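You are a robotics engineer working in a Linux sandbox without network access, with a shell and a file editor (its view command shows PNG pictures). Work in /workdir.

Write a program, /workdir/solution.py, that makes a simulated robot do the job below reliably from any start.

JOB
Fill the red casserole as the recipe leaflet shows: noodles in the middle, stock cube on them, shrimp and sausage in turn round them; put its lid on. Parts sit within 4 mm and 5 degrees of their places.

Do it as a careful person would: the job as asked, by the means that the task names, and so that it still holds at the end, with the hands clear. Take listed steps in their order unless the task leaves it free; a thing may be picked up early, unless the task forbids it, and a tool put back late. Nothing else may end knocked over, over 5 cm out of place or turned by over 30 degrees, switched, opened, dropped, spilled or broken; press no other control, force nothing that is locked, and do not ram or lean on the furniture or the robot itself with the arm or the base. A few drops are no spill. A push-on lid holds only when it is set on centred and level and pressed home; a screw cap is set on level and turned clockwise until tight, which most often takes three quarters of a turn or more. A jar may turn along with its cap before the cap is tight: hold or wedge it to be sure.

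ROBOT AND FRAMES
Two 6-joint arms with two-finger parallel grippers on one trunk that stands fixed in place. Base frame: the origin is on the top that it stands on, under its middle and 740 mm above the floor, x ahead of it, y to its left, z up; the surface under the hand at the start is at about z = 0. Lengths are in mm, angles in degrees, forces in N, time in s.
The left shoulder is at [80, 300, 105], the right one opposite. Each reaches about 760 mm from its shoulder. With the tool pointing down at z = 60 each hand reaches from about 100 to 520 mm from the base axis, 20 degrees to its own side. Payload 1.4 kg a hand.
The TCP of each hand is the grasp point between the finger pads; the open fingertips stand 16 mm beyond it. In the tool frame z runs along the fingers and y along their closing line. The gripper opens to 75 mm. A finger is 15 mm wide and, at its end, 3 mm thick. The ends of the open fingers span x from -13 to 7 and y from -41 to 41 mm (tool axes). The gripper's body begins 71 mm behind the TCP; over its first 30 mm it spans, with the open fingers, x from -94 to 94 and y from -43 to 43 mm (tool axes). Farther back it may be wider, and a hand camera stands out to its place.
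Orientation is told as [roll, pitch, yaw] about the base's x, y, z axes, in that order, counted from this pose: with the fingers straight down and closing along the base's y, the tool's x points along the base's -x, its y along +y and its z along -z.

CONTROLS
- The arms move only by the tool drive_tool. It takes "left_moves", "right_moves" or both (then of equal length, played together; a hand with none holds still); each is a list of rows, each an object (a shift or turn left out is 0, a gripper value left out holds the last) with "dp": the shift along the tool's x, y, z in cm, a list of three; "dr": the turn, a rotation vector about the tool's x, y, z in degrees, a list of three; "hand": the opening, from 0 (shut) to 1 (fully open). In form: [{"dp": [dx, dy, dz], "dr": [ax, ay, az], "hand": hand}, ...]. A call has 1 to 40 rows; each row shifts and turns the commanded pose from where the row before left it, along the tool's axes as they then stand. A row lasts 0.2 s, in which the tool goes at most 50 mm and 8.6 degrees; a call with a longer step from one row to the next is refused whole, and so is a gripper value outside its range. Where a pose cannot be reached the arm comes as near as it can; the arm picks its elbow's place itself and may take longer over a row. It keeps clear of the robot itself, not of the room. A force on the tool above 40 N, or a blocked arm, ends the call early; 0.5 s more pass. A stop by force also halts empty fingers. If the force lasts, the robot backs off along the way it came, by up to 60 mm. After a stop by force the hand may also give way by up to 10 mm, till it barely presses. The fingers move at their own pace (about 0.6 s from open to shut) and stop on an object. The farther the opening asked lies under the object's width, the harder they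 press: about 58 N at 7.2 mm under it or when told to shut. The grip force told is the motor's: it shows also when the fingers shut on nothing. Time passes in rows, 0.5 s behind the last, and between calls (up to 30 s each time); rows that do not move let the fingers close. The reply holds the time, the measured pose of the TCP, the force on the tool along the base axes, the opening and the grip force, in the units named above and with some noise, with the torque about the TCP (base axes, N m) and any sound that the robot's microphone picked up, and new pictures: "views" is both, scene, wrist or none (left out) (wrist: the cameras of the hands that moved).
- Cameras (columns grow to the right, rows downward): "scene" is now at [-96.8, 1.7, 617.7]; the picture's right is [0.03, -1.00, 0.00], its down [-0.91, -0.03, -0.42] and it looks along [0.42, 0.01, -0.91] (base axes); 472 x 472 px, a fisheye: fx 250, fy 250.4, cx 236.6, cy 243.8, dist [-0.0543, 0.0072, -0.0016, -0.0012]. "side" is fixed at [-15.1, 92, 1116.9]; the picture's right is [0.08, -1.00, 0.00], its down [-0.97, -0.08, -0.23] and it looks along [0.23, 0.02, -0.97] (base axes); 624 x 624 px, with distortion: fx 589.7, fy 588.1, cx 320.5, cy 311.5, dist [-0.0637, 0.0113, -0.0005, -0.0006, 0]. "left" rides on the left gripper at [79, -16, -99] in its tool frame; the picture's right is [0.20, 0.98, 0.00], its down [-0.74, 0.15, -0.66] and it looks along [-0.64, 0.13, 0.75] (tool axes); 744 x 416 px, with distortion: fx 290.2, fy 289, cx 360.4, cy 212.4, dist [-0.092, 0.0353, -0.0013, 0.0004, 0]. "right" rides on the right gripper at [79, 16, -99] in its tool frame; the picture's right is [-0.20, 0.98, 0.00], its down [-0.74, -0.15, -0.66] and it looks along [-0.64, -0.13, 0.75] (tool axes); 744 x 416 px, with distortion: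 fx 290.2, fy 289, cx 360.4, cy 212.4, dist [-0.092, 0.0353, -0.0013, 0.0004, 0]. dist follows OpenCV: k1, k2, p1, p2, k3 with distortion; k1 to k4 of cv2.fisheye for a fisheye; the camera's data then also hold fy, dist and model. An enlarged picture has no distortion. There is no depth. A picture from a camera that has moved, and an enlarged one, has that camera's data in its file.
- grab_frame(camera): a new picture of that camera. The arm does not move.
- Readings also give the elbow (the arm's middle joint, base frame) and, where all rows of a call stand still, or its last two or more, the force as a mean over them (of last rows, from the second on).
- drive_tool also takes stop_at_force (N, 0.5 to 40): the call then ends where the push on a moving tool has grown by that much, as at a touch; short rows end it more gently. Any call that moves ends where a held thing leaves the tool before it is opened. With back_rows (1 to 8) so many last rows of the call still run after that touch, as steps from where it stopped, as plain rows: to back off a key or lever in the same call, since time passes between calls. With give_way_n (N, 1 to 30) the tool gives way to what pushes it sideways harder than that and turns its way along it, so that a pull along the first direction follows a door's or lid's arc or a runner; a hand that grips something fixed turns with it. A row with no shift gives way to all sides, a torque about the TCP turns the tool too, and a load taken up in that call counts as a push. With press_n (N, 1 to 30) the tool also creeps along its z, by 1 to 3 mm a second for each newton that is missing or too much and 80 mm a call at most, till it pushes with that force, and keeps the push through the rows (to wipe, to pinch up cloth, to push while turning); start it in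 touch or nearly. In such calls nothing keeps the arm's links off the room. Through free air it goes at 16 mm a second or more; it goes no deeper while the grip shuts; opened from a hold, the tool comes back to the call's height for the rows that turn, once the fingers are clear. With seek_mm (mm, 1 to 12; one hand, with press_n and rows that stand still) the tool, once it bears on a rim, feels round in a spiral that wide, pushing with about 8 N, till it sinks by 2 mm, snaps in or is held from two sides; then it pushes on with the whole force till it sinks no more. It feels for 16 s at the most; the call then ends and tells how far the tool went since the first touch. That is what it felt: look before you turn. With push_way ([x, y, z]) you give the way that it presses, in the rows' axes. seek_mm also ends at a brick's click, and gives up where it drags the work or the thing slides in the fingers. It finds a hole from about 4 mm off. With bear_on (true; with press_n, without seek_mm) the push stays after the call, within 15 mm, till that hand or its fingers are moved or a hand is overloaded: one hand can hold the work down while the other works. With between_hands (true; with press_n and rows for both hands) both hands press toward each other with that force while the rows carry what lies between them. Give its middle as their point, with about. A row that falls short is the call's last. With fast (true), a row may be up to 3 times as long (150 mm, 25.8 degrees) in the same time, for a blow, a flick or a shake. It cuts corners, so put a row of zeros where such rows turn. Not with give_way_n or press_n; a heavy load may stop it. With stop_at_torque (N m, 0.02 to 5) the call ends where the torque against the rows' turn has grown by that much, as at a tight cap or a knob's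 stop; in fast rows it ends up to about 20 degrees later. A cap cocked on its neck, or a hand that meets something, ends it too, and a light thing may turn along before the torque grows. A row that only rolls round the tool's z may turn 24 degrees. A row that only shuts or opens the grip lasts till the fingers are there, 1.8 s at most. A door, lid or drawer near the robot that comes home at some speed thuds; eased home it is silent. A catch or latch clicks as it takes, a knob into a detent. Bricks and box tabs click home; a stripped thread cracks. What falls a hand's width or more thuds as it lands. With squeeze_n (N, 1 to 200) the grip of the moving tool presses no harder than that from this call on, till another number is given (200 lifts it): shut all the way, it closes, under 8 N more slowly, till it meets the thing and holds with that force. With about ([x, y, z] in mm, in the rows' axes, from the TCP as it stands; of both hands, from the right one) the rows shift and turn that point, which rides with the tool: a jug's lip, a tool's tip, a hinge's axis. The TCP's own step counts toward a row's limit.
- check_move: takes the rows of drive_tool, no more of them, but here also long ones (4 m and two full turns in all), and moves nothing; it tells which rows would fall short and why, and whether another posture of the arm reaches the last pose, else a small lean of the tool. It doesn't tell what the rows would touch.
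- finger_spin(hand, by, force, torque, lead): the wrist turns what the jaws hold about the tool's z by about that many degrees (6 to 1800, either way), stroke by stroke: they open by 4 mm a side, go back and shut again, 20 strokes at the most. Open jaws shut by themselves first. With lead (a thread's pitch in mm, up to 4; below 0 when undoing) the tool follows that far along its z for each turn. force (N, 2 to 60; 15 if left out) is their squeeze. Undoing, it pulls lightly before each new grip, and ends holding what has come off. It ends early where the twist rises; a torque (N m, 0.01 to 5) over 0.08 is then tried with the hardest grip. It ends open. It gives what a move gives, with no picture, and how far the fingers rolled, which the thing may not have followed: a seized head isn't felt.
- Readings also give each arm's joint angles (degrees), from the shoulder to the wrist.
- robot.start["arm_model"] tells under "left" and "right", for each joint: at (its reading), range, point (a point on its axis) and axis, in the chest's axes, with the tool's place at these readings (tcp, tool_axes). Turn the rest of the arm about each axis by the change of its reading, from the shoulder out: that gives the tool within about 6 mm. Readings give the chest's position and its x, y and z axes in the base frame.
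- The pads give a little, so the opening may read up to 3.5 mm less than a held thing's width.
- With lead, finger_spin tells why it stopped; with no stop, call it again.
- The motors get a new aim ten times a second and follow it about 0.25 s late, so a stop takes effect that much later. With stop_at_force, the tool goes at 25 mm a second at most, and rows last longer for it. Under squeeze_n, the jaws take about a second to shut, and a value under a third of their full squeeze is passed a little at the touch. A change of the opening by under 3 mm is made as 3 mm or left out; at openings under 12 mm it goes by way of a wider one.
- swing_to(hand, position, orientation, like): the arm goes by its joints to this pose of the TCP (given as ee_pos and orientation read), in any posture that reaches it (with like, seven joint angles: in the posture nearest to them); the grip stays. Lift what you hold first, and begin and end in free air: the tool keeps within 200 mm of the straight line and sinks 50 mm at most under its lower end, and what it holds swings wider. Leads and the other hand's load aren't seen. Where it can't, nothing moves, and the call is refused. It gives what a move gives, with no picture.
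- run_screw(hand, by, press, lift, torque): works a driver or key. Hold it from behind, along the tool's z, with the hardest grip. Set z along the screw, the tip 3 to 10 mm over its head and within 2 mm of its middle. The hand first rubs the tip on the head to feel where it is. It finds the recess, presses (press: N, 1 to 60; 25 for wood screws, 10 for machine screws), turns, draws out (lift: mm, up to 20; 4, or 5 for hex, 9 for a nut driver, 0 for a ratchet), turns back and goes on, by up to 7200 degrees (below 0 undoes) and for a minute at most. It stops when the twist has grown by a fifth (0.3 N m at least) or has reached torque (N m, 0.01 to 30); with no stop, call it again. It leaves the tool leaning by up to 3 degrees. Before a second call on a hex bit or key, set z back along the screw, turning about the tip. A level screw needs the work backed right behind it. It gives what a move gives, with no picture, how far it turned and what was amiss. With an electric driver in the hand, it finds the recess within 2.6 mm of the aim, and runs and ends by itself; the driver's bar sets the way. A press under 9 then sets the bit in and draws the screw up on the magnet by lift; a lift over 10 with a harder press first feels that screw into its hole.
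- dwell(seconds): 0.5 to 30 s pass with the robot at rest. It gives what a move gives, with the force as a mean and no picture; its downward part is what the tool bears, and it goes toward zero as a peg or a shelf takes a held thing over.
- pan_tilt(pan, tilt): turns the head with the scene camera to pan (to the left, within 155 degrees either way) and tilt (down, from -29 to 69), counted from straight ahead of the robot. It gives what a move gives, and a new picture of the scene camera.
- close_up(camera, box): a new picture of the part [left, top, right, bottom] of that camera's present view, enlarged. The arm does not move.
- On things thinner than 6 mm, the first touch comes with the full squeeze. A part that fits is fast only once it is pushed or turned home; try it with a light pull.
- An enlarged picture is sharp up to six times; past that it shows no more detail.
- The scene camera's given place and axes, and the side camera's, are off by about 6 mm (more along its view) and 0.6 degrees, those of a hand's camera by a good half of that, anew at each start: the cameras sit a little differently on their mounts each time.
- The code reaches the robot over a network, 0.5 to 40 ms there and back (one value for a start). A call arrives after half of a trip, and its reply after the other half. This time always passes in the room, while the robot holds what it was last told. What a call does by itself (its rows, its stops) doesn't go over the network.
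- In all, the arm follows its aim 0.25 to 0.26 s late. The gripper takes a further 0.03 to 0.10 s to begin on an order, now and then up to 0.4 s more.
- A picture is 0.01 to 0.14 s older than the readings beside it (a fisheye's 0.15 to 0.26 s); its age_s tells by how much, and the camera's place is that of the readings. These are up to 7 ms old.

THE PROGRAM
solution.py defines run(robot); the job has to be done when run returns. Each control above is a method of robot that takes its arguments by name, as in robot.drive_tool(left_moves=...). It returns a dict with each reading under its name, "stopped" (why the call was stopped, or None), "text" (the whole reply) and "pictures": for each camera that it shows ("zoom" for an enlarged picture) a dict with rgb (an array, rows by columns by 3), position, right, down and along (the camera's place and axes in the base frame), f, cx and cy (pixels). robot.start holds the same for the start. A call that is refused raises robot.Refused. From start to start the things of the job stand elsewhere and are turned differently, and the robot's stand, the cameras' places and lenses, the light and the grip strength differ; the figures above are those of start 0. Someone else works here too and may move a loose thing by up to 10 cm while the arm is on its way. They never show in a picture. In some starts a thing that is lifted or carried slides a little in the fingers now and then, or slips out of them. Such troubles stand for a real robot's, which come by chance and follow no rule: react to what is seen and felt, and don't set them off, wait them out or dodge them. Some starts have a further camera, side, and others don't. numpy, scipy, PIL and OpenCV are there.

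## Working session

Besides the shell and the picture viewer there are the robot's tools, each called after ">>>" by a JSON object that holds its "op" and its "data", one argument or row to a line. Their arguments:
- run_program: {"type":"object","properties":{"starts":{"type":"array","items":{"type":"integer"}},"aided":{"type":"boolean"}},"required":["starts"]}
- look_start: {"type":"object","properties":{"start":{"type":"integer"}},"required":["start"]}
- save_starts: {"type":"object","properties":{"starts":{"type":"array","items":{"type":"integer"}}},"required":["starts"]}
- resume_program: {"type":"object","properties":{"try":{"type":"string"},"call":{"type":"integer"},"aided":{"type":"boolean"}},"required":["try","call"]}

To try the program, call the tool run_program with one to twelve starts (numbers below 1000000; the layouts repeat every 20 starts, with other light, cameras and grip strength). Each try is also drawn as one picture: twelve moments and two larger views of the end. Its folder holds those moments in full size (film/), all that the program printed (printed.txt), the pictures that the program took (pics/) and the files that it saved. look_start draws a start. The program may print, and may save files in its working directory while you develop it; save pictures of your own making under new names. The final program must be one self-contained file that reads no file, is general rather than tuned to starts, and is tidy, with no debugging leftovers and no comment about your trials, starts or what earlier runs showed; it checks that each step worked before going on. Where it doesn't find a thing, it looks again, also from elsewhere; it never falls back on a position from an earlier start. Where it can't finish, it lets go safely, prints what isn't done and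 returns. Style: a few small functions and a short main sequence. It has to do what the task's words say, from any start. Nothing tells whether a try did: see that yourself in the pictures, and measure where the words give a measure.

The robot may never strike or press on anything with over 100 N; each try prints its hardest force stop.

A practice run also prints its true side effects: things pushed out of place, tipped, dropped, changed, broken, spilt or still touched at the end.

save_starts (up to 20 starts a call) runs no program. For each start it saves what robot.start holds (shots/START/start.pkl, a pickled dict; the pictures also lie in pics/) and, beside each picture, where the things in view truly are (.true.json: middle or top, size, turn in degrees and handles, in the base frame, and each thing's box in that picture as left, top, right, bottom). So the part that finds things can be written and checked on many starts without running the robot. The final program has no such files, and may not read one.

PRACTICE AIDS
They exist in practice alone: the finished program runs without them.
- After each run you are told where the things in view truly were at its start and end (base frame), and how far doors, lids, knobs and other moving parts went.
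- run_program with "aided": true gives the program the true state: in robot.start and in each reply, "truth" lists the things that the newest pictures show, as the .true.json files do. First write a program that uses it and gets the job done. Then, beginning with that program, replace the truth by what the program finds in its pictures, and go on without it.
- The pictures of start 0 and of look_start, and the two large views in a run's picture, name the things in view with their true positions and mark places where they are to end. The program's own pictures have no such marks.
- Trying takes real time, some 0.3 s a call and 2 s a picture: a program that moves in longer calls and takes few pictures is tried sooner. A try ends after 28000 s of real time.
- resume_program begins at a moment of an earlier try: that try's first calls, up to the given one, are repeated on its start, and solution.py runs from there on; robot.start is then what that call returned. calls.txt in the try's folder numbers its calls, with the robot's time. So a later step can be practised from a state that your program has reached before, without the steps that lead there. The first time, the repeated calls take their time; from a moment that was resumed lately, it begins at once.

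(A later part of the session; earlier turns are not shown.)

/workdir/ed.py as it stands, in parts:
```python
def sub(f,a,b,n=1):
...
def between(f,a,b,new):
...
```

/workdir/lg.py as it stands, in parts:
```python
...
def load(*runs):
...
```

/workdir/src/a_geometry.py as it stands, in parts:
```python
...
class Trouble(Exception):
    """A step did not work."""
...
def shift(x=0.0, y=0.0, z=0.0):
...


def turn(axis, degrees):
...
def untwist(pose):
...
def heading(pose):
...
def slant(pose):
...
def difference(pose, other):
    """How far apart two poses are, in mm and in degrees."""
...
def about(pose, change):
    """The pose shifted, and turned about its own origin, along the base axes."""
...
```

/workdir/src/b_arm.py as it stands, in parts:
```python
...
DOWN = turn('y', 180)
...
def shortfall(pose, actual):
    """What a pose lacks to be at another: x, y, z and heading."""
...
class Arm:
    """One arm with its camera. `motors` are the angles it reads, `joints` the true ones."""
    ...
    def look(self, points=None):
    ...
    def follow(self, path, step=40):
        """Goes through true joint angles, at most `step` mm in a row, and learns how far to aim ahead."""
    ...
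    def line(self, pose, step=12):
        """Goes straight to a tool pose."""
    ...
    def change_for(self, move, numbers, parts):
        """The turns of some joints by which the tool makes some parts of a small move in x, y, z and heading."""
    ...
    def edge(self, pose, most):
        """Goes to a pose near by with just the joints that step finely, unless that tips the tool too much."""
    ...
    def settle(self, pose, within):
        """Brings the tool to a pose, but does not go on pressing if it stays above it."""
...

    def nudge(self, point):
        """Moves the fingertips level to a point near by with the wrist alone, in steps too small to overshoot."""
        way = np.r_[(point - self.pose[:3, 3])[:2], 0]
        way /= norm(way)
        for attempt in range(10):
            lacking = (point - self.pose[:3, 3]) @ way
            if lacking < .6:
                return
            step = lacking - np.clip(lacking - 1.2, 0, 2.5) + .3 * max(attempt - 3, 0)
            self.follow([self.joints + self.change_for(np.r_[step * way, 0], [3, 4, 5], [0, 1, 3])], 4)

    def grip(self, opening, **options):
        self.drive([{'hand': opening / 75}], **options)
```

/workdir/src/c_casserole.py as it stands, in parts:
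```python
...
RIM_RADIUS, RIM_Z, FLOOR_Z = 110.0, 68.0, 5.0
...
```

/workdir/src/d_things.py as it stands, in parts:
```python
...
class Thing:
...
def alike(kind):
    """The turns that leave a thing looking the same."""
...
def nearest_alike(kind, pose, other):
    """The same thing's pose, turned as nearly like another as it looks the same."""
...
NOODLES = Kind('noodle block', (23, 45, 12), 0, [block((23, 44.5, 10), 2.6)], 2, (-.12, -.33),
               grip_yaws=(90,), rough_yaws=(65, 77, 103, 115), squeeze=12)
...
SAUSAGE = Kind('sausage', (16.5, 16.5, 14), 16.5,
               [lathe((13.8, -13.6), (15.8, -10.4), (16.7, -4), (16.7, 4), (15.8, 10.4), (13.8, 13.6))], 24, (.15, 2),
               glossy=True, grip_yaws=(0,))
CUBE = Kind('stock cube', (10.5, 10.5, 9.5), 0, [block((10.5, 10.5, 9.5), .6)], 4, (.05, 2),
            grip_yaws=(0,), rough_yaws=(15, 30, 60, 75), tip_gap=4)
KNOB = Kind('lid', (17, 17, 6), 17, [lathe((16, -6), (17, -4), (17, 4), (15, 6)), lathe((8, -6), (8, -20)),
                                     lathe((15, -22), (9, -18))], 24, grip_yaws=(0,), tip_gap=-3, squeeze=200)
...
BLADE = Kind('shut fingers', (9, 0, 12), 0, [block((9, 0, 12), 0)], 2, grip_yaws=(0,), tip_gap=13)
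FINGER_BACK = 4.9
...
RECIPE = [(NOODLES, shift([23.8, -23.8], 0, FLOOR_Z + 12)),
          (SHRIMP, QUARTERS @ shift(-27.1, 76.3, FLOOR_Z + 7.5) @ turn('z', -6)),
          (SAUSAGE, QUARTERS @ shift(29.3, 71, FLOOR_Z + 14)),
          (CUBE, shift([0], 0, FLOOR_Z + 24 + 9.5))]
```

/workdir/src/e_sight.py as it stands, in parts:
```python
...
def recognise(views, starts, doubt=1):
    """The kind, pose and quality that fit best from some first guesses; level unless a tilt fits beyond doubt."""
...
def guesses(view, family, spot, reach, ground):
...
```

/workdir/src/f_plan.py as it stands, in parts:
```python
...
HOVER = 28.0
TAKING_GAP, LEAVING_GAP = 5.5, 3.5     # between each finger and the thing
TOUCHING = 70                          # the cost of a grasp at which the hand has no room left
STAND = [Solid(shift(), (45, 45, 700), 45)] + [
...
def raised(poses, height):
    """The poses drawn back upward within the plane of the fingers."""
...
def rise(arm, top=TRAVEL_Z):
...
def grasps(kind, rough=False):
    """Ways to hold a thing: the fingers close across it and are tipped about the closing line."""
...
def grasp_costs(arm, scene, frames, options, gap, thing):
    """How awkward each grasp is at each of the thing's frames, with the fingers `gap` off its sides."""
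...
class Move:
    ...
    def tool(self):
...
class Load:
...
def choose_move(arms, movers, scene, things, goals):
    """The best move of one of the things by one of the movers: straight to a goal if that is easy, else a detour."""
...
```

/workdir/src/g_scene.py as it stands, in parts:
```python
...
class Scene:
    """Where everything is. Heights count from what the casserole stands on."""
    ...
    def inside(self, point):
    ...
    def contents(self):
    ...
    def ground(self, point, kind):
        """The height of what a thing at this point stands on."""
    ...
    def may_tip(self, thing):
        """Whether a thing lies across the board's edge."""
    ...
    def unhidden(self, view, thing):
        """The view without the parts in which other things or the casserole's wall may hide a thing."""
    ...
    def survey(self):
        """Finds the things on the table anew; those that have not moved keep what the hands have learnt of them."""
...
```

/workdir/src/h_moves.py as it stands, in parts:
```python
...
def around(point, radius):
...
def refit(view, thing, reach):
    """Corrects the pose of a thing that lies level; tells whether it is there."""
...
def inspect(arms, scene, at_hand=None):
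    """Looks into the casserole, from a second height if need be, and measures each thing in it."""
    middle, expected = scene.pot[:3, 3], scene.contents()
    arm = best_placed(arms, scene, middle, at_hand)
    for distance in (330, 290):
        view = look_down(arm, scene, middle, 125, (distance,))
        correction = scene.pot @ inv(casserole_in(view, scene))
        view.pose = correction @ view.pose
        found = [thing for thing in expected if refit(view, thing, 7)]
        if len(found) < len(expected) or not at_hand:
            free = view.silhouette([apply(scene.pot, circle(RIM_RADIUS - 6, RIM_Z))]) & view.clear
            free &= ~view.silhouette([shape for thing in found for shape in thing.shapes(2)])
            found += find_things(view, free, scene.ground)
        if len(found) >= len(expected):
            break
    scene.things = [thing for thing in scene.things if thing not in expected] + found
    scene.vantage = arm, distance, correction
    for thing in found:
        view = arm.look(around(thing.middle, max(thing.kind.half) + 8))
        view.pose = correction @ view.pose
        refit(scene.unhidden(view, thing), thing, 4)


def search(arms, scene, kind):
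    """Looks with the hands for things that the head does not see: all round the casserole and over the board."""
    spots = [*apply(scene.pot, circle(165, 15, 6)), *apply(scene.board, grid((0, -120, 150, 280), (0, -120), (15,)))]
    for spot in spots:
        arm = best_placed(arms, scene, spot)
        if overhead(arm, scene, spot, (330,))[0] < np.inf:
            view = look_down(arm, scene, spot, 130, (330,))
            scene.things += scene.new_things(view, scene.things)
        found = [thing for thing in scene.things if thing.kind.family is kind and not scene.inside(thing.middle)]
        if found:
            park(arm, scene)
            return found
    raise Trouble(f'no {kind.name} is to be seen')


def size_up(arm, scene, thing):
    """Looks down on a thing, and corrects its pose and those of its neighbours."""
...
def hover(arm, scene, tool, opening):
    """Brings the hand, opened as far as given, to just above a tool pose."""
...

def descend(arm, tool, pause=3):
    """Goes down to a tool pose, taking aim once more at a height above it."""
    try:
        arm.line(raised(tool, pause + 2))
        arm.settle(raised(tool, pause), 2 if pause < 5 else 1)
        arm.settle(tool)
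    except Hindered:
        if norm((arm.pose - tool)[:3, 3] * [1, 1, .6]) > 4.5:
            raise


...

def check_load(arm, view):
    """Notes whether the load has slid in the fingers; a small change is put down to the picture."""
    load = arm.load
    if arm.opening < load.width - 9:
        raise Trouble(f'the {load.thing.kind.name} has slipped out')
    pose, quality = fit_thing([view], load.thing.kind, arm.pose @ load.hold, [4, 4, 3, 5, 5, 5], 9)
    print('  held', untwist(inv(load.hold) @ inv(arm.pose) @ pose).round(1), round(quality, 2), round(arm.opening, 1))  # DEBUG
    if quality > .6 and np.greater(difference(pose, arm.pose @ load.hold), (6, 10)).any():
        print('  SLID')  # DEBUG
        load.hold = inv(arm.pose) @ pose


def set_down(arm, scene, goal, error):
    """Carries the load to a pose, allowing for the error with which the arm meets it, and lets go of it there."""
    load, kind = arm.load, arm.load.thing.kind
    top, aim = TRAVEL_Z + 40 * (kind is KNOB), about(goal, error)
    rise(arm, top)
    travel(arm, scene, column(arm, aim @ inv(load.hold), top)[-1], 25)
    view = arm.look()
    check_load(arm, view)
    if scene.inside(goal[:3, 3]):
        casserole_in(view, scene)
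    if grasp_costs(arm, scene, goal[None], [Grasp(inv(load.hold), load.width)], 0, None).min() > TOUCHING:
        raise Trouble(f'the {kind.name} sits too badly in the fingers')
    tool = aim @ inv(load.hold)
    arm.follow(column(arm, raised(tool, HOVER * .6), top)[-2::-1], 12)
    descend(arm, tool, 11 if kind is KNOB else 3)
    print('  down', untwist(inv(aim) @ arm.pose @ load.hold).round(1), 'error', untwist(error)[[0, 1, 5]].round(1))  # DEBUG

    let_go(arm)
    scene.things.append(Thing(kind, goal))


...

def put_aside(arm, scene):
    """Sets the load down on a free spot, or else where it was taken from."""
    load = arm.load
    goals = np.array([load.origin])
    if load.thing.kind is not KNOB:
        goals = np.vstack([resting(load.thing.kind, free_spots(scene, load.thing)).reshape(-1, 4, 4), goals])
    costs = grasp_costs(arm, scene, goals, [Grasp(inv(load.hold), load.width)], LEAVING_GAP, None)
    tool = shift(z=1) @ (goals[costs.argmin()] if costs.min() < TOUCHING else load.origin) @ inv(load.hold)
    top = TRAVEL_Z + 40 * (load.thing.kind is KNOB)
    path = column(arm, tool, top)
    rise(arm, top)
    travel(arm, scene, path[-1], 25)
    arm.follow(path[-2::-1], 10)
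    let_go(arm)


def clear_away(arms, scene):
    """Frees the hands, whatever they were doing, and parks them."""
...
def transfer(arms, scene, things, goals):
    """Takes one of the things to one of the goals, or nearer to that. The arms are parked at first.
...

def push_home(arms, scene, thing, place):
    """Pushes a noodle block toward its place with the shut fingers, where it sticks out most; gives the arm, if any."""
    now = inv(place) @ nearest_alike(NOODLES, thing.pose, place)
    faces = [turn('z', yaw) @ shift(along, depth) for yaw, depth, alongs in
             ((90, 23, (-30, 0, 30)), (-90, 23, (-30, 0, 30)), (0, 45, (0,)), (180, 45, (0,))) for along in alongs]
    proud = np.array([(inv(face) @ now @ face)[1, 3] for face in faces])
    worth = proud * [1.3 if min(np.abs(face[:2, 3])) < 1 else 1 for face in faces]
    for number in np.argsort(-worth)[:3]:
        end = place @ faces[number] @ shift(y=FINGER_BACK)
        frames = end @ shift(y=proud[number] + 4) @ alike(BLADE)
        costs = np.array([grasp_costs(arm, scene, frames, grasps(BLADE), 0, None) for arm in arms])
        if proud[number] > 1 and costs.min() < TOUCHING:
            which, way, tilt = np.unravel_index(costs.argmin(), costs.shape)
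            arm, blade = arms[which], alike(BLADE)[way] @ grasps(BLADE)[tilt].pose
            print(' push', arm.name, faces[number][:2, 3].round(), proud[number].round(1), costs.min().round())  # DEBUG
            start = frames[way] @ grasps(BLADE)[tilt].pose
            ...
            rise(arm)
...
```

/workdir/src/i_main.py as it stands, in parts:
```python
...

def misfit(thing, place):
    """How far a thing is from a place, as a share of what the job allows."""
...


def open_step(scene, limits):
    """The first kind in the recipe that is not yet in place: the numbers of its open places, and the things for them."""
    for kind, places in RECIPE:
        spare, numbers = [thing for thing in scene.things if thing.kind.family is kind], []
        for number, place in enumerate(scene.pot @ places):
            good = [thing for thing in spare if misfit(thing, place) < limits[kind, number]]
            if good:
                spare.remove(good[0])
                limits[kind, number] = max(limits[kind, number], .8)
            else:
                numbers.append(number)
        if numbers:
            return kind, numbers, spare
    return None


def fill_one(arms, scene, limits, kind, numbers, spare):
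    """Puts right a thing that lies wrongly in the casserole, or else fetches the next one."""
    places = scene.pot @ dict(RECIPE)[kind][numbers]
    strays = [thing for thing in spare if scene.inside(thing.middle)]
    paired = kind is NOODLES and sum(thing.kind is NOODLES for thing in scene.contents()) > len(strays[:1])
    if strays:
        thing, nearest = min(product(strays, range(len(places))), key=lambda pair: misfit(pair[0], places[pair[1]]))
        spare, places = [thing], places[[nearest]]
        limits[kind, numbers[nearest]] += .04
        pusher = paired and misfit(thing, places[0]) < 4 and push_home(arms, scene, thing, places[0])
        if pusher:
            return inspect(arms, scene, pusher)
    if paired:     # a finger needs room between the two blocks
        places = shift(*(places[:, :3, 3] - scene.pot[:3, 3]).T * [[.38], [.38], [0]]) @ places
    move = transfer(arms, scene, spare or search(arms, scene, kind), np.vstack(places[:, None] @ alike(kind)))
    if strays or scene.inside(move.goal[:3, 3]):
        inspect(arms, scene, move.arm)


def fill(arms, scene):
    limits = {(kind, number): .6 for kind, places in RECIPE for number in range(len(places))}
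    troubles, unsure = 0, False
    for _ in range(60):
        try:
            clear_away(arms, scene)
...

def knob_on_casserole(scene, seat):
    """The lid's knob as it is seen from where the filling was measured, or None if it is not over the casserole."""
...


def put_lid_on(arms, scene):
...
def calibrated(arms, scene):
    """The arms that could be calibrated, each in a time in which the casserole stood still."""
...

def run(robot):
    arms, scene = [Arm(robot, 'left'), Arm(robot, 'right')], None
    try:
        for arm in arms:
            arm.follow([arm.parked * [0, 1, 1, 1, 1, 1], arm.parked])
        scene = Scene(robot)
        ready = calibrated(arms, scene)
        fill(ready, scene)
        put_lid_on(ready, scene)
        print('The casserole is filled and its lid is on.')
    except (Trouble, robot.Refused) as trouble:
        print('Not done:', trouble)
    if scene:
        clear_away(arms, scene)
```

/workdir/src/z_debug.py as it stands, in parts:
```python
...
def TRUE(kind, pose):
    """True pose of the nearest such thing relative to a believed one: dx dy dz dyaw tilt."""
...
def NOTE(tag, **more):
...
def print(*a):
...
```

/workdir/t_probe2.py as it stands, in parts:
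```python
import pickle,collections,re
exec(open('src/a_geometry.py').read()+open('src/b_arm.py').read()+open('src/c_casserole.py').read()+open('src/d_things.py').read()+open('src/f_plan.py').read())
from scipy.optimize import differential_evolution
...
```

```bash
cd /workdir && cp -r src src_bak_1830 && cat > e1.py <<'EOF'
from ed import *

between('b_arm.py', '    def nudge(self', '    def grip(self', '''    def nudge(self, point, way):
        """Moves the fingertips along a level way as far as a point, with the wrist alone and without overshooting."""
        for attempt in range(10):
            lacking = (point - self.pose[:3, 3]) @ way
            if lacking < .6:
                return
            step = lacking - np.clip(lacking - 1.2, 0, 2.5) + .3 * max(attempt - 3, 0)
            self.follow([self.joints + self.change_for(np.r_[step * way, 0], [3, 4, 5], [0, 1, 3])], 4)

''')

between('h_moves.py', '    for thing in found:\n        view = arm.look(around(thing.middle, max(thing.kind.half) + 8))', 'def search(', '''    for thing in found:
        view = arm.look(around(thing.middle, max(thing.kind.half) + 8))
        view.pose = correction @ view.pose
        refit(scene.unhidden(view, thing), thing, 4)
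        out = (thing.middle - middle)[:2]
        thing.pose = shift(*out / norm(out) * thing.kind.sheen * (norm(out) > 65)) @ thing.pose
    print('  insp', *[f'{t.kind.name[:2]}{t.quality:.1f}{TRUE(t.kind, t.pose)}' for t in found if t.quality < .6 or t is found[-1]])  # DEBUG


''')

between('h_moves.py', 'def descend(', 'def check_load(', '''def descend(arm, tool, slack, pause=3):
    """Goes down to a tool pose, taking aim anew on the way. If it bears on something, it may end a slack above it."""
    try:
        for height, within in ((HOVER / 2, 3), (pause, 2 if pause < 5 else 1)):
            if arm.pose[2, 3] > tool[2, 3] + height + 4:
                arm.line(raised(tool, height + 2))
            arm.settle(raised(tool, height), within)
        arm.settle(tool, 1)
    except (Hindered, Blocked) as trouble:
        lack = shortfall(tool, arm.pose)
        print('  BLOCKED', type(trouble).__name__, lack.round(1))  # DEBUG
        if norm(lack[:2]) > 3.5 or abs(lack[2]) > slack:
            raise


def measure(scene, thing, top, near):
    """The kind and pose of a thing from a view from above and one from near by."""
    others = [guess for guess in guesses(top, thing.kind.family, thing.middle, 5, scene.ground)
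              if guess[0] is not thing.kind and thing.quality < .9]
    views = [scene.unhidden(view, thing) for view in (top, near)]
    kind, pose, quality = recognise(views, [(thing.kind, thing.pose)] + others, .08 if scene.may_tip(thing) else .22)
    print('  meas', kind.name[:3], bool(kind.upright) * 'L', 'tilt', slant(pose).round(), 'q', round(quality, 2), TRUE(kind, pose))  # DEBUG
    if quality < .4:
        raise Trouble(f'the {kind.name} is not where it was')
    sunk = scene.ground(pose[:3, 3], kind) + kind.half[2] - pose[2, 3]
    sight = (pose - near.pose)[:3, 3] / norm((pose - near.pose)[:3, 3])
    return kind, shift(*sight * sight[2] * sunk * (abs(sunk) < 4.5 and slant(pose) < 5)) @ pose


def has_room(scene, move):
    """Whether the open fingers fit round the thing; less room will do once other tries have failed."""
    cost = grasp_costs(move.arm, scene, move.frame[None], [move.grasp], TAKING_GAP, move.thing).min()
    return cost < TOUCHING * (1 + len(move.thing.failed))


def reach_for(arms, scene, move, goals):
    """Brings the hand over a thing, measures it from two sides and plans anew until the plan holds."""
    arm, thing = move.arm, move.thing
    top = size_up(arm, scene, thing)
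    for _ in range(4):
        move = choose_move(arms, [arm], scene, [thing], goals)
        if not has_room(scene, move):
            break
        hover(arm, scene, move.tool, move.opening)
        planned, near = thing.kind, arm.look(around(thing.middle, max(thing.kind.half) + 16))
        thing.kind, thing.pose = measure(scene, thing, top, near)
        frame = nearest_alike(thing.kind, thing.pose, move.frame)
        print('  hover', untwist(inv(move.frame) @ frame).round(1), 'cost', round(move.cost), 'tool', slant(move.tool @ DOWN).round())  # DEBUG
        if planned.turns > 4 and slant(frame) < 5:
            frame = shift(*(frame - move.frame)[:3, 3]) @ move.frame
        as_planned = thing.kind is planned and np.less(difference(frame, move.frame), (6, 8)).all()
        if as_planned and has_room(scene, replace(move, frame=frame)):
            return replace(move, frame=frame)
    raise Trouble(f'the fingers have no room beside the {thing.kind.name}')


def take(scene, move):
    """Grips the thing below the hand and checks the grip."""
    arm, thing, grasp = move.arm, move.thing, move.grasp
    descend(arm, move.tool, thing.kind.half[2] / 2)
    NOTE('take', arm=arm.name, kind=thing.kind.name, tool=arm.pose, plan=move.tool, frame=move.frame, pot=scene.pot); before = TRUE(thing.kind, move.frame)  # DEBUG
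    arm.grip(0, squeeze_n=thing.kind.squeeze)
    print('  grip', round(arm.opening, 1), 'of', round(grasp.width, 1), 'left', untwist(inv(move.tool) @ arm.pose).round(1), before, TRUE(thing.kind, move.frame))  # DEBUG
    if not grasp.least < arm.opening < grasp.width + 3:
        arm.grip(move.opening)
        raise Trouble(f'the fingers missed the {thing.kind.name}')
    hold = inv(arm.pose) @ move.frame
    hold[1, 3] = inv(grasp.pose)[1, 3]
    arm.load = Load(thing, hold, arm.opening, move.frame)
    scene.things = [other for other in scene.things if other is not thing]


''')

sub('h_moves.py', "if quality > .6 and np.greater(difference(pose, arm.pose @ load.hold), (6, 10)).any():",
    "if quality > .7 and np.greater(difference(pose, arm.pose @ load.hold), (8, 14)).any():")
sub('h_moves.py', "round(quality, 2), round(arm.opening, 1))  # DEBUG", "round(quality, 2), round(arm.opening, 1), TRUE(load.thing.kind, arm.pose @ load.hold))  # DEBUG")
between('h_moves.py', "    descend(arm, tool, 11 if kind is KNOB else 3)", "def put_aside(", '''    descend(arm, tool, *((12, 11) if kind is KNOB else (5.5, 3)))
    NOTE('down', arm=arm.name, kind=kind.name, tool=arm.pose, plan=tool, frame=goal, pot=scene.pot); text = untwist(inv(aim) @ arm.pose @ load.hold).round(1), 'error', untwist(error)[[0, 1, 5]].round(1), TRUE(kind, goal)  # DEBUG
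    let_go(arm)
    print('  down', *text, TRUE(kind, goal))  # DEBUG
    scene.things.append(Thing(kind, goal))


def let_go(arm):
    arm.load = None
    arm.grip(min(arm.opening + 2 * LEAVING_GAP + 1, 75))
    arm.edge(raised(arm.pose, HOVER / 2), 5)
    rise(arm)


''')

between('h_moves.py', 'def push_home(', None, '''def pushes(thing, place):
    """Ways to push a noodle block toward a place: the gain, the frame where it is met, the length, the block's move."""
    pose = nearest_alike(NOODLES, thing.pose, place)
    for yaw, along in [*product((90, -90), (0, -18, 18, -32, 32)), *product((0, 180), (0, -12, 12))]:
        face = turn('z', yaw)
        offset = inv(place @ face) @ pose @ face
        lever = along - np.clip(along, -7, 7)
        effect = -np.array([750, np.degrees(lever)]) / (750 + lever ** 2)     # mm and degrees for each mm pushed
        error, yields = np.array([offset[1, 3], heading(offset)]) / TOLERANCE, effect / TOLERANCE
        length = -error @ yields / (yields @ yields)
        if length > 1:
            touch = shift(*(pose @ face @ shift(along, NOODLES.half[yaw % 180 == 0]) - place)[:3, 3]) @ place @ face
            moved = about(pose, shift(*touch[:3, 1] * effect[0] * length) @ turn('z', effect[1] * length))
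            yield -length * error @ yields - abs(along) / 500, touch, length, moved


def push_home(arms, scene):
    """Pushes a noodle block with the shut fingers where that helps most; gives the arm that did it."""
    places = scene.pot @ dict(RECIPE)[NOODLES]
    options = [(*push, thing) for thing in scene.contents() if thing.kind is NOODLES
               for push in pushes(thing, min(places, key=lambda place: misfit(thing, place)))]
    for gain, touch, length, moved, thing in sorted(options, key=lambda option: -option[0]):
        frames = touch @ shift(y=FINGER_BACK + PUSHING_GAP) @ alike(BLADE)
        costs = np.array([grasp_costs(arm, scene, frames, grasps(BLADE), 0, None) for arm in arms])
        if costs.min() < TOUCHING:
            which, way, tilt = np.unravel_index(costs.argmin(), costs.shape)
            arm, start, inward = arms[which], frames[way] @ grasps(BLADE)[tilt].pose, -touch[:3, 1]
            print(' push', arm.name, (inv(thing.pose) @ touch)[:2, 3].round(), round(length, 1), round(gain, 2), costs.min().round(), TRUE(NOODLES, moved))  # DEBUG
            hover(arm, scene, start, 0)
            descend(arm, start, 4)
            if length > 5:
                arm.line(shift(*inward * (PUSHING_GAP + length - 5)) @ start, 4)
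            arm.nudge(start[:3, 3] + inward * (PUSHING_GAP + length), inward)
            thing.pose = moved
            arm.edge(shift(*-inward * 4) @ arm.pose, 3)
            arm.edge(raised(arm.pose, HOVER / 2), 5)
            rise(arm)
            print('  pushed', TRUE(NOODLES, moved))  # DEBUG
            return arm
    raise Trouble('the fingers have no room beside the noodles')
''')
sub('f_plan.py', "TAKING_GAP, LEAVING_GAP = 5.5, 3.5     # between each finger and the thing\n", "TAKING_GAP, LEAVING_GAP, PUSHING_GAP = 5.5, 3.5, 4.5     # between a finger and the thing\n")
sub('f_plan.py', "TOUCHING = 70                          # the", "TOUCHING = 70     # the")
sub('d_things.py', "          (CUBE, shift([0], 0, FLOOR_Z + 24 + 9.5))]\n", '''          (CUBE, shift([0], 0, FLOOR_Z + 24 + 9.5))]
TOLERANCE = np.array([4, 5])     # mm and degrees


def misfit(thing, place):
    """How far a thing is from a place, as a share of what the job allows."""
    offset = inv(place) @ nearest_alike(thing.kind, thing.pose, place)
    askew = 0 if thing.kind is SAUSAGE else abs(heading(offset))
    return max(*(norm(offset[:2, 3]), askew) / TOLERANCE, slant(offset) / 10, 9 * bool(thing.kind.upright))
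''')
between('i_main.py', 'def misfit(', 'def open_step(', '')
between('i_main.py', 'def open_step(', 'def knob_on_casserole(', '''def open_step(scene, limits):
    """The first kind in the recipe that is not yet in place, the numbers of its open places and its spare things."""
    for kind, places in RECIPE:
        spare, numbers = [thing for thing in scene.things if thing.kind.family is kind], []
        for number, place in enumerate(scene.pot @ places):
            good = [thing for thing in spare if misfit(thing, place) < limits[kind, number]]
            if good:
                spare.remove(good[0])
                limits[kind, number] = max(limits[kind, number], .85)
            else:
                numbers.append(number)
        if numbers:
            return kind, numbers, spare
    return None


def bring(arms, scene, things, places):
    """Moves one of the things to one of the places; a second noodle block is set down a finger's width off."""
    kind = things[0].kind.family
    if kind is NOODLES and any(other.kind is NOODLES and other not in things for other in scene.contents()):
        places = shift(*(places[:, :2, 3] - scene.pot[:2, 3]).T / 2) @ places
    return transfer(arms, scene, things, np.vstack(places[:, None] @ alike(kind)))


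def fill_one(arms, scene, limits, kind, numbers, spare):
    """Fetches the next thing, or puts right one that lies wrongly; each such try asks a little less of it."""
    places = dict(zip(numbers, scene.pot @ dict(RECIPE)[kind][numbers]))
    strays = [thing for thing in spare if scene.inside(thing.middle)]
    if not strays:
        move = bring(arms, scene, spare or search(arms, scene, kind), np.array([*places.values()]))
        if scene.inside(move.goal[:3, 3]):
            inspect(arms, scene, move.arm)
        return
    thing, number = min(product(strays, numbers), key=lambda pair: misfit(pair[0], places[pair[1]]))
    limits[kind, number] += .04
    try:
        pushable = kind is NOODLES and misfit(thing, places[number]) < 5
        arm = push_home(arms, scene) if pushable else bring(arms, scene, [thing], places[number][None]).arm
    except Trouble:
        limits[kind, number] += .08
        raise
    inspect(arms, scene, arm)


def fill(arms, scene):
    limits = {(kind, number): .72 for kind, places in RECIPE for number in range(len(places))}
    troubles, unsure = 0, False
    for _ in range(80):
        try:
            clear_away(arms, scene)
            scene.survey()
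            if unsure:
                inspect(arms, scene)
                clear_away(arms, scene)
            unsure, step = False, open_step(scene, limits)
            print(' '.join(f'{t.kind.name[:2]}{min(misfit(t, p) for p in scene.pot @ dict(RECIPE)[t.kind.family]):.2f}' for t in scene.contents() if t.kind.family in dict(RECIPE)))  # DEBUG
            if not step:
                return
            fill_one(arms, scene, limits, *step)
        except Trouble as trouble:
            print('Looking again:', trouble)
            troubles, unsure = troubles + 1, True
            if troubles > 24:
                raise
    raise Trouble('the parts did not all come to their places')


def not_in_place(scene):
    """The names of the parts that were last measured outside what the job allows, or are missing."""
    return [kind.name for kind, places in RECIPE for place in scene.pot @ places
            if not any(thing.kind is kind and misfit(thing, place) <= 1 for thing in scene.contents())]


''')
between('i_main.py', 'def run(robot):', None, '''def run(robot):
    arms, scene = [Arm(robot, 'left'), Arm(robot, 'right')], None
    try:
        for arm in arms:
            arm.follow([arm.parked * [0, 1, 1, 1, 1, 1], arm.parked])
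        scene = Scene(robot)
        ready = calibrated(arms, scene)
        fill(ready, scene)
        put_lid_on(ready, scene)
        print('The casserole is filled and its lid is on.')
    except (Trouble, robot.Refused) as trouble:
        print(f'Not done, and the lid is not on: {trouble}.')
    if scene:
        clear_away(arms, scene)
        if not_in_place(scene):
            print('Not done, since these are not in their places:', ', '.join(not_in_place(scene)))
''')
EOF
python3 e1.py && ./b.sh && sed -n '/^def pushes/,$p' src/h_moves.py | head -5; cat t46.py; cat t42.py
```

```text
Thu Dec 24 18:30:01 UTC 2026
def pushes(thing, place):
    """Ways to push a noodle block toward a place: the gain, the frame where it is met, the length, the block's move."""
    pose = nearest_alike(NOODLES, thing.pose, place)
    for yaw, along in [*product((90, -90), (0, -18, 18, -32, 32)), *product((0, 180), (0, -12, 12))]:
        face = turn('z', yaw)
# table measurement error of shrimp in own frame (after hover), and true offsets of things in pot from their places
from lg2 import *
import collections
A=[];B=collections.defaultdict(list)
for name in sys.argv[1:]:
    R=Run(name);L=R.log;pot=None;seen=set()
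    for i,l in enumerate(L[:-1]):
        for t in l['truth'] or []:
            if t['name']=='red casserole': pot=t
        if pot is None or l['pot'] is None: continue
        P=shift(*pot['centre'][:2])@turn('z',pot['yaw']);mine=l['pot'];P=min(P@turn('z',[0,180]),key=lambda p:difference(p,mine)[1])
        if l['by'][-2:]==['reach_for','look'] or l['by'][-1]=='reach_for':
            for kd,pose in l['things']:
                if kd[0]=='shrimp' and norm(pose[:3,3]-l['at'])<3 and norm((pose-mine)[:2,3])>110:
                    c=[(mine@inv(P)@shift(*t['centre'])@turn('z',t['yaw']),t['tilt']) for t in l['truth'] if t['name']=='boiled shrimp']
                    tp,tilt=min(c,key=lambda p:norm((p[0]-pose)[:2,3]))
                    if tilt<3: A.append(untwist(inv(tp)@pose)[[0,1,5]])
        if 'inspect' in l['by'] and 'inspect' not in L[i-1]['by']:
            for t in l['truth'] or []:
                k=KN.get(t['name'])
                if k in dict(RECIPE) and norm(np.array(t['centre'][:2])-P[:2,3])<105:
                    tp=inv(P)@shift(*t['centre'])@turn('z',t['yaw']);pl=dict(RECIPE)[k];j=norm((pl-tp)[:,:2,3],axis=1).argmin()
                    if (k,j) not in seen:
                        seen.add((k,j));o=inv(pl[j])@nearest_alike(k,tp,pl[j]);B[k.name].append((name[4:],j,*o[:2,3].round(1),0 if k is SAUSAGE else round(heading(o),1),t['tilt']))
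A=np.array(A);print(len(A),A.mean(0),A.std(0))
for k,v in B.items():
    print(k);print(' | '.join(' '.join(map(str,x)).replace('start','s') for x in v))
# true poses of one kind around given calls: t42.py RUN word n...
import pickle,sys,numpy as np
C,N=pickle.load(open(f'runs/{sys.argv[1]}/calls.pkl','rb'));C={c[0]:c for c in C}
for a in sys.argv[3:]:
    lo,hi=map(int,a.split('-'));last=None;print('--')
    for n in range(lo,hi+1):
        c=C[n];T=[(*map(int,t['centre']),int(t['yaw']),t['tilt']) for t in (c[3] or []) if sys.argv[2] in t['name']]
        if T!=last: print(n,c[1][:5],T,c[4]['left_opening'],c[4]['right_opening'])
        last=T
```

>>> {"op": "run_program", "data": {
  "starts": [40,42,43,46,49,53],
  "aided": true
}}

```text
start 40: the program ran to its end; ended at 1491 s after 1104 calls; force stops 0; side effects: none; picture: runs/028_start40/film.png
truly, at the start (base frame, mm): red casserole middle [271.0, 150.0, 34.0], turned -90.0 degrees; boiled shrimp middle [155.0, -26.0, 16.0], turned -69.0 degrees; smoked sausage chunk middle [89.0, -162.0, 17.0], turned -84.0 degrees; boiled shrimp middle [121.0, -96.0, 16.0], turned 137.0 degrees; smoked sausage chunk middle [212.0, -174.0, 23.0], turned -115.0 degrees; boiled shrimp middle [211.0, -24.0, 16.0], turned 91.0 degrees; smoked sausage chunk middle [311.0, -167.0, 23.0], turned 121.0 degrees; boiled shrimp middle [215.0, -99.0, 16.0], turned 171.0 degrees; smoked sausage chunk middle [273.0, -97.0, 23.0], turned -4.0 degrees; half noodle block middle [571.0, -150.0, 12.0], turned 147.0 degrees; half noodle block middle [363.0, -69.0, 21.0], turned -111.0 degrees; stock cube middle [365.0, -204.0, 11.0], turned 9.0 degrees; casserole lid middle [247.0, 407.0, 29.0], turned 87.0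 degrees; three-armed spreader middle [369.0, -285.0, 14.0], turned -90.0 degrees; steel skewer middle [383.0, -407.0, 70.0], turned -90.0 degrees; green pepper square middle [277.0, -316.0, 11.0], turned -81.0 degrees
truly, at the end (base frame, mm): red casserole middle [271.0, 150.0, 34.0], turned -90.0 degrees; boiled shrimp middle [197.0, 123.0, 12.0], turned 85.0 degrees; smoked sausage chunk middle [201.0, 182.0, 19.0], turned -150.0 degrees; boiled shrimp middle [297.0, 73.0, 12.0], turned 175.0 degrees; smoked sausage chunk middle [300.0, 221.0, 19.0], turned -25.0 degrees; boiled shrimp middle [242.0, 227.0, 12.0], turned -4.0 degrees; smoked sausage chunk middle [343.0, 121.0, 19.0], turned 14.0 degrees; boiled shrimp middle [348.0, 178.0, 12.0], turned -99.0 degrees; smoked sausage chunk middle [242.0, 81.0, 19.0], turned 113.0 degrees; half noodle block middle [270.0, 173.0, 17.0], turned -89.0 degrees; half noodle block middle [270.0, 125.0, 17.0], turned -90.0 degrees; stock cube middle [270.0, 151.0, 39.0], turned 90.0 degrees; casserole lid middle [270.0, 150.0, 89.0], turned 25.0 degrees; steel skewer middle [383.0, -407.0, 70.0], turned -90.0 degrees; steel skewer middle [382.0, -452.0, 70.0], turned -90.0 degrees; steel skewer middle [382.0, -494.0, 70.0], turned -90.0 degrees
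cpu 117 again 5 ['[1103 1487] The casserole is filled and its lid is on.']

start 42: the program ran to its end; ended at 2721 s after 2013 calls; force stops 0; side effects: none; picture: runs/028_start42/film.png
truly, at the start (base frame, mm): red casserole middle [371.0, 150.0, 34.0], turned -90.0 degrees; boiled shrimp middle [260.0, -5.0, 16.0], turned -146.0 degrees; smoked sausage chunk middle [240.0, -59.0, 23.0], turned -89.0 degrees; boiled shrimp middle [412.0, -147.0, 16.0], turned 133.0 degrees; smoked sausage chunk middle [324.0, -165.0, 23.0], turned -40.0 degrees; boiled shrimp middle [324.0, -31.0, 16.0], turned 90.0 degrees; smoked sausage chunk middle [664.0, -184.0, 14.0], turned -123.0 degrees; boiled shrimp middle [326.0, -106.0, 16.0], turned 170.0 degrees; smoked sausage chunk middle [614.0, -68.0, 14.0], turned 61.0 degrees; half noodle block middle [404.0, -58.0, 21.0], turned -3.0 degrees; half noodle block middle [486.0, -58.0, 21.0], turned 3.0 degrees; stock cube middle [481.0, -189.0, 19.0], turned 160.0 degrees; casserole lid middle [382.0, 401.0, 29.0], turned -89.0 degrees; green pepper square middle [377.0, -316.0, 11.0], turned -81.0 degrees; green pepper square middle [377.0, -254.0, 11.0], turned -90.0 degrees; small wooden board middle [376.0, -285.0, 3.0], turned -90.0 degrees
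truly, at the end (base frame, mm): red casserole middle [371.0, 150.0, 34.0], turned -90.0 degrees; boiled shrimp middle [397.0, 72.0, 12.0], turned 174.0 degrees; smoked sausage chunk middle [301.0, 178.0, 19.0], turned 65.0 degrees; boiled shrimp middle [446.0, 176.0, 12.0], turned -96.0 degrees; smoked sausage chunk middle [399.0, 222.0, 19.0], turned 73.0 degrees; boiled shrimp middle [344.0, 226.0, 12.0], turned -4.0 degrees; smoked sausage chunk middle [341.0, 76.0, 19.0], turned -59.0 degrees; boiled shrimp middle [295.0, 123.0, 12.0], turned 86.0 degrees; smoked sausage chunk middle [444.0, 122.0, 19.0], turned 52.0 degrees; half noodle block middle [368.0, 173.0, 17.0], turned 92.0 degrees; half noodle block middle [371.0, 126.0, 17.0], turned 90.0 degrees; stock cube middle [373.0, 145.0, 39.0], turned -90.0 degrees; casserole lid middle [382.0, 401.0, 29.0], turned -89.0 degrees; sausage round middle [253.0, -316.0, 17.0], turned -90.0 degrees; skewer stand middle [331.0, -450.0, 78.0], turned -90.0 degrees; cayenne jar middle [251.0, 575.0, 40.0], turned -90.0 degrees
cpu 159 again 25 ['[2013 2721] Not done, since these are not in their places: stock cube']

start 43: the program ran to its end; ended at 1540 s after 1174 calls; force stops 0; side effects: none; picture: runs/028_start43/film.png
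truly, at the start (base frame, mm): red casserole middle [249.0, 39.0, 34.0], turned -90.0 degrees; boiled shrimp middle [120.0, -128.0, 14.0], turned -79.0 degrees; smoked sausage chunk middle [151.0, -282.0, 23.0], turned 28.0 degrees; boiled shrimp middle [129.0, -199.0, 16.0], turned -64.0 degrees; smoked sausage chunk middle [224.0, -265.0, 23.0], turned -40.0 degrees; boiled shrimp middle [224.0, -131.0, 16.0], turned 90.0 degrees; smoked sausage chunk middle [214.0, -203.0, 23.0], turned 36.0 degrees; boiled shrimp middle [542.0, -242.0, 7.0], turned 30.0 degrees; smoked sausage chunk middle [342.0, -269.0, 23.0], turned 1.0 degrees; half noodle block middle [304.0, -158.0, 21.0], turned -3.0 degrees; half noodle block middle [385.0, -145.0, 21.0], turned -172.0 degrees; stock cube middle [480.0, -270.0, 10.0], turned 9.0 degrees; casserole lid middle [280.0, 294.0, 29.0], turned -86.0 degrees; three-armed spreader middle [369.0, -385.0, 14.0], turned -90.0 degrees; green pepper square middle [277.0, -354.0, 11.0], turned -90.0 degrees; small wooden board middle [276.0, -385.0, 3.0], turned -90.0 degrees
truly, at the end (base frame, mm): red casserole middle [249.0, 39.0, 34.0], turned -90.0 degrees; boiled shrimp middle [222.0, 113.0, 12.0], turned -3.0 degrees; smoked sausage chunk middle [321.0, 7.0, 19.0], turned -66.0 degrees; boiled shrimp middle [278.0, -38.0, 12.0], turned 175.0 degrees; smoked sausage chunk middle [280.0, 108.0, 19.0], turned 102.0 degrees; boiled shrimp middle [173.0, 10.0, 12.0], turned 86.0 degrees; smoked sausage chunk middle [221.0, -33.0, 19.0], turned 75.0 degrees; boiled shrimp middle [325.0, 66.0, 12.0], turned -95.0 degrees; smoked sausage chunk middle [179.0, 67.0, 19.0], turned 79.0 degrees; half noodle block middle [250.0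, 14.0, 17.0], turned -89.0 degrees; half noodle block middle [251.0, 62.0, 17.0], turned 89.0 degrees; stock cube middle [251.0, 38.0, 39.0], turned 90.0 degrees; casserole lid middle [249.0, 39.0, 89.0], turned -167.0 degrees; pepper jar middle [231.0, 475.0, 40.0], turned -65.0 degrees; sausage round middle [215.0, -354.0, 17.0], turned -81.0 degrees; steel skewer middle [383.0, -507.0, 70.0], turned -90.0 degrees
cpu 154 again 12 ['[1173 1536] The casserole is filled and its lid is on.']

start 46: the program ran to its end; ended at 1261 s after 929 calls; force stops 0; side effects: none; picture: runs/028_start46/film.png
truly, at the start (base frame, mm): red casserole middle [367.0, -54.0, 34.0], turned -91.0 degrees; boiled shrimp middle [259.0, -205.0, 16.0], turned 91.0 degrees; smoked sausage chunk middle [258.0, -365.0, 23.0], turned -90.0 degrees; boiled shrimp middle [262.0, -295.0, 16.0], turned 10.0 degrees; smoked sausage chunk middle [324.0, -365.0, 23.0], turned -40.0 degrees; boiled shrimp middle [324.0, -231.0, 16.0], turned 90.0 degrees; smoked sausage chunk middle [390.0, -392.0, 23.0], turned 64.0 degrees; boiled shrimp middle [326.0, -306.0, 16.0], turned 170.0 degrees; smoked sausage chunk middle [460.0, -346.0, 23.0], turned -72.0 degrees; half noodle block middle [415.0, -238.0, 21.0], turned -6.0 degrees; half noodle block middle [486.0, -258.0, 21.0], turned 3.0 degrees; stock cube middle [523.0, -347.0, 19.0], turned 15.0 degrees; casserole lid middle [410.0, 193.0, 29.0], turned -90.0 degrees; white prep board middle [376.0, -293.0, 5.0], turned -90.0 degrees; pepper jar middle [331.0, 375.0, 40.0], turned -65.0 degrees; cayenne jar middle [251.0, 375.0, 40.0], turned -90.0 degrees
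truly, at the end (base frame, mm): red casserole middle [369.0, -52.0, 34.0], turned -90.0 degrees; boiled shrimp middle [342.0, 24.0, 12.0], turned -4.0 degrees; smoked sausage chunk middle [397.0, 20.0, 19.0], turned 89.0 degrees; boiled shrimp middle [399.0, -128.0, 12.0], turned 176.0 degrees; smoked sausage chunk middle [299.0, -21.0, 19.0], turned 67.0 degrees; boiled shrimp middle [293.0, -78.0, 12.0], turned 86.0 degrees; smoked sausage chunk middle [440.0, -79.0, 19.0], turned 135.0 degrees; boiled shrimp middle [445.0, -26.0, 12.0], turned -93.0 degrees; smoked sausage chunk middle [342.0, -122.0, 19.0], turned 105.0 degrees; half noodle block middle [371.0, -75.0, 17.0], turned -90.0 degrees; half noodle block middle [366.0, -27.0, 17.0], turned -88.0 degrees; stock cube middle [370.0, -50.0, 39.0], turned 0.0 degrees; casserole lid middle [410.0, 193.0, 29.0], turned -90.0 degrees; cayenne jar middle [251.0, 375.0, 40.0], turned -90.0 degrees; garlic jar middle [251.0, 450.0, 40.0], turned -90.0 degrees; pepper jar middle [331.0, 375.0, 40.0], turned -65.0 degrees
cpu 94 again 8 ['[928 1256] Not done, and the lid is not on: the lid is not seated.']

start 49: the program ran to its end; ended at 1412 s after 1022 calls; force stops 0; side effects: none; picture: runs/028_start49/film.png
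truly, at the start (base frame, mm): red casserole middle [352.0, 247.0, 34.0], turned -90.0 degrees; boiled shrimp middle [229.0, 60.0, 16.0], turned 167.0 degrees; smoked sausage chunk middle [220.0, -91.0, 23.0], turned -93.0 degrees; boiled shrimp middle [250.0, -1.0, 16.0], turned 10.0 degrees; smoked sausage chunk middle [312.0, -71.0, 23.0], turned -40.0 degrees; boiled shrimp middle [311.0, 63.0, 16.0], turned 90.0 degrees; smoked sausage chunk middle [410.0, -83.0, 23.0], turned 11.0 degrees; boiled shrimp middle [314.0, -12.0, 16.0], turned 170.0 degrees; smoked sausage chunk middle [477.0, -65.0, 23.0], turned -16.0 degrees; half noodle block middle [392.0, 37.0, 21.0], turned -3.0 degrees; half noodle block middle [474.0, 37.0, 21.0], turned 3.0 degrees; stock cube middle [650.0, 8.0, 10.0], turned 155.0 degrees; casserole lid middle [352.0, 508.0, 29.0], turned -91.0 degrees; steel skewer middle [483.0, -307.0, 70.0], turned -90.0 degrees; steel skewer middle [482.0, -352.0, 70.0], turned -90.0 degrees; green pepper square middle [377.0, -216.0, 11.0], turned -81.0 degrees
truly, at the end (base frame, mm): red casserole middle [353.0, 247.0, 34.0], turned -90.0 degrees; boiled shrimp middle [429.0, 274.0, 12.0], turned -95.0 degrees; smoked sausage chunk middle [425.0, 217.0, 19.0], turned 26.0 degrees; boiled shrimp middle [278.0, 219.0, 12.0], turned 87.0 degrees; smoked sausage chunk middle [283.0, 276.0, 19.0], turned 110.0 degrees; boiled shrimp middle [326.0, 324.0, 12.0], turned -4.0 degrees; smoked sausage chunk middle [322.0, 176.0, 19.0], turned -40.0 degrees; boiled shrimp middle [381.0, 169.0, 12.0], turned 179.0 degrees; smoked sausage chunk middle [379.0, 316.0, 19.0], turned 92.0 degrees; half noodle block middle [355.0, 271.0, 17.0], turned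 91.0 degrees; half noodle block middle [353.0, 223.0, 17.0], turned 91.0 degrees; stock cube middle [353.0, 248.0, 39.0], turned -89.0 degrees; casserole lid middle [353.0, 246.0, 89.0], turned -133.0 degrees; curled shrimp middle [256.0, -485.0, 13.0], turned -99.0 degrees; curled shrimp middle [312.0, -485.0, 13.0], turned 119.0 degrees; skewer stand middle [331.0, -350.0, 78.0], turned -90.0 degrees
cpu 103 again 10 ['[1021 1408] The casserole is filled and its lid is on.']

start 53: the program ran to its end; ended at 2904 s after 2075 calls; force stops 0; side effects: none; picture: runs/028_start53/film.png
truly, at the start (base frame, mm): red casserole middle [330.0, 189.0, 34.0], turned -90.0 degrees; boiled shrimp middle [178.0, 38.0, 16.0], turned -91.0 degrees; smoked sausage chunk middle [558.0, -57.0, 14.0], turned -95.0 degrees; boiled shrimp middle [212.0, -45.0, 16.0], turned 10.0 degrees; smoked sausage chunk middle [333.0, -126.0, 23.0], turned -85.0 degrees; boiled shrimp middle [274.0, 19.0, 16.0], turned 90.0 degrees; smoked sausage chunk middle [191.0, -113.0, 23.0], turned 53.0 degrees; boiled shrimp middle [276.0, -56.0, 16.0], turned 170.0 degrees; smoked sausage chunk middle [406.0, -115.0, 23.0], turned 60.0 degrees; half noodle block middle [354.0, -8.0, 21.0], turned -3.0 degrees; half noodle block middle [436.0, -8.0, 21.0], turned 3.0 degrees; stock cube middle [510.0, -90.0, 10.0], turned 52.0 degrees; casserole lid middle [368.0, 450.0, 29.0], turned -90.0 degrees; steel skewer middle [433.0, -357.0, 70.0], turned -90.0 degrees; three-armed spreader middle [419.0, -235.0, 14.0], turned -90.0 degrees; steel skewer middle [432.0, -402.0, 70.0], turned -90.0 degrees
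truly, at the end (base frame, mm): red casserole middle [330.0, 189.0, 34.0], turned -90.0 degrees; boiled shrimp middle [302.0, 265.0, 12.0], turned -6.0 degrees; smoked sausage chunk middle [403.0, 160.0, 19.0], turned -90.0 degrees; boiled shrimp middle [252.0, 160.0, 12.0], turned 87.0 degrees; smoked sausage chunk middle [298.0, 119.0, 19.0], turned -21.0 degrees; boiled shrimp middle [356.0, 110.0, 12.0], turned 174.0 degrees; smoked sausage chunk middle [258.0, 217.0, 19.0], turned -151.0 degrees; boiled shrimp middle [407.0, 215.0, 12.0], turned -96.0 degrees; smoked sausage chunk middle [357.0, 261.0, 19.0], turned 145.0 degrees; half noodle block middle [328.0, 211.0, 17.0], turned 91.0 degrees; half noodle block middle [329.0, 165.0, 17.0], turned 91.0 degrees; stock cube middle [327.0, 188.0, 39.0], turned 91.0 degrees; casserole lid middle [368.0, 450.0, 29.0], turned -90.0 degrees; steel skewer middle [432.0, -402.0, 70.0], turned -90.0 degrees; steel skewer middle [432.0, -444.0, 70.0], turned -90.0 degrees; steel skewer middle [433.0, -357.0, 70.0], turned -90.0 degrees
cpu 236 again 25 ['[2075 2904] Not done, since these are not in their places: stock cube']
```

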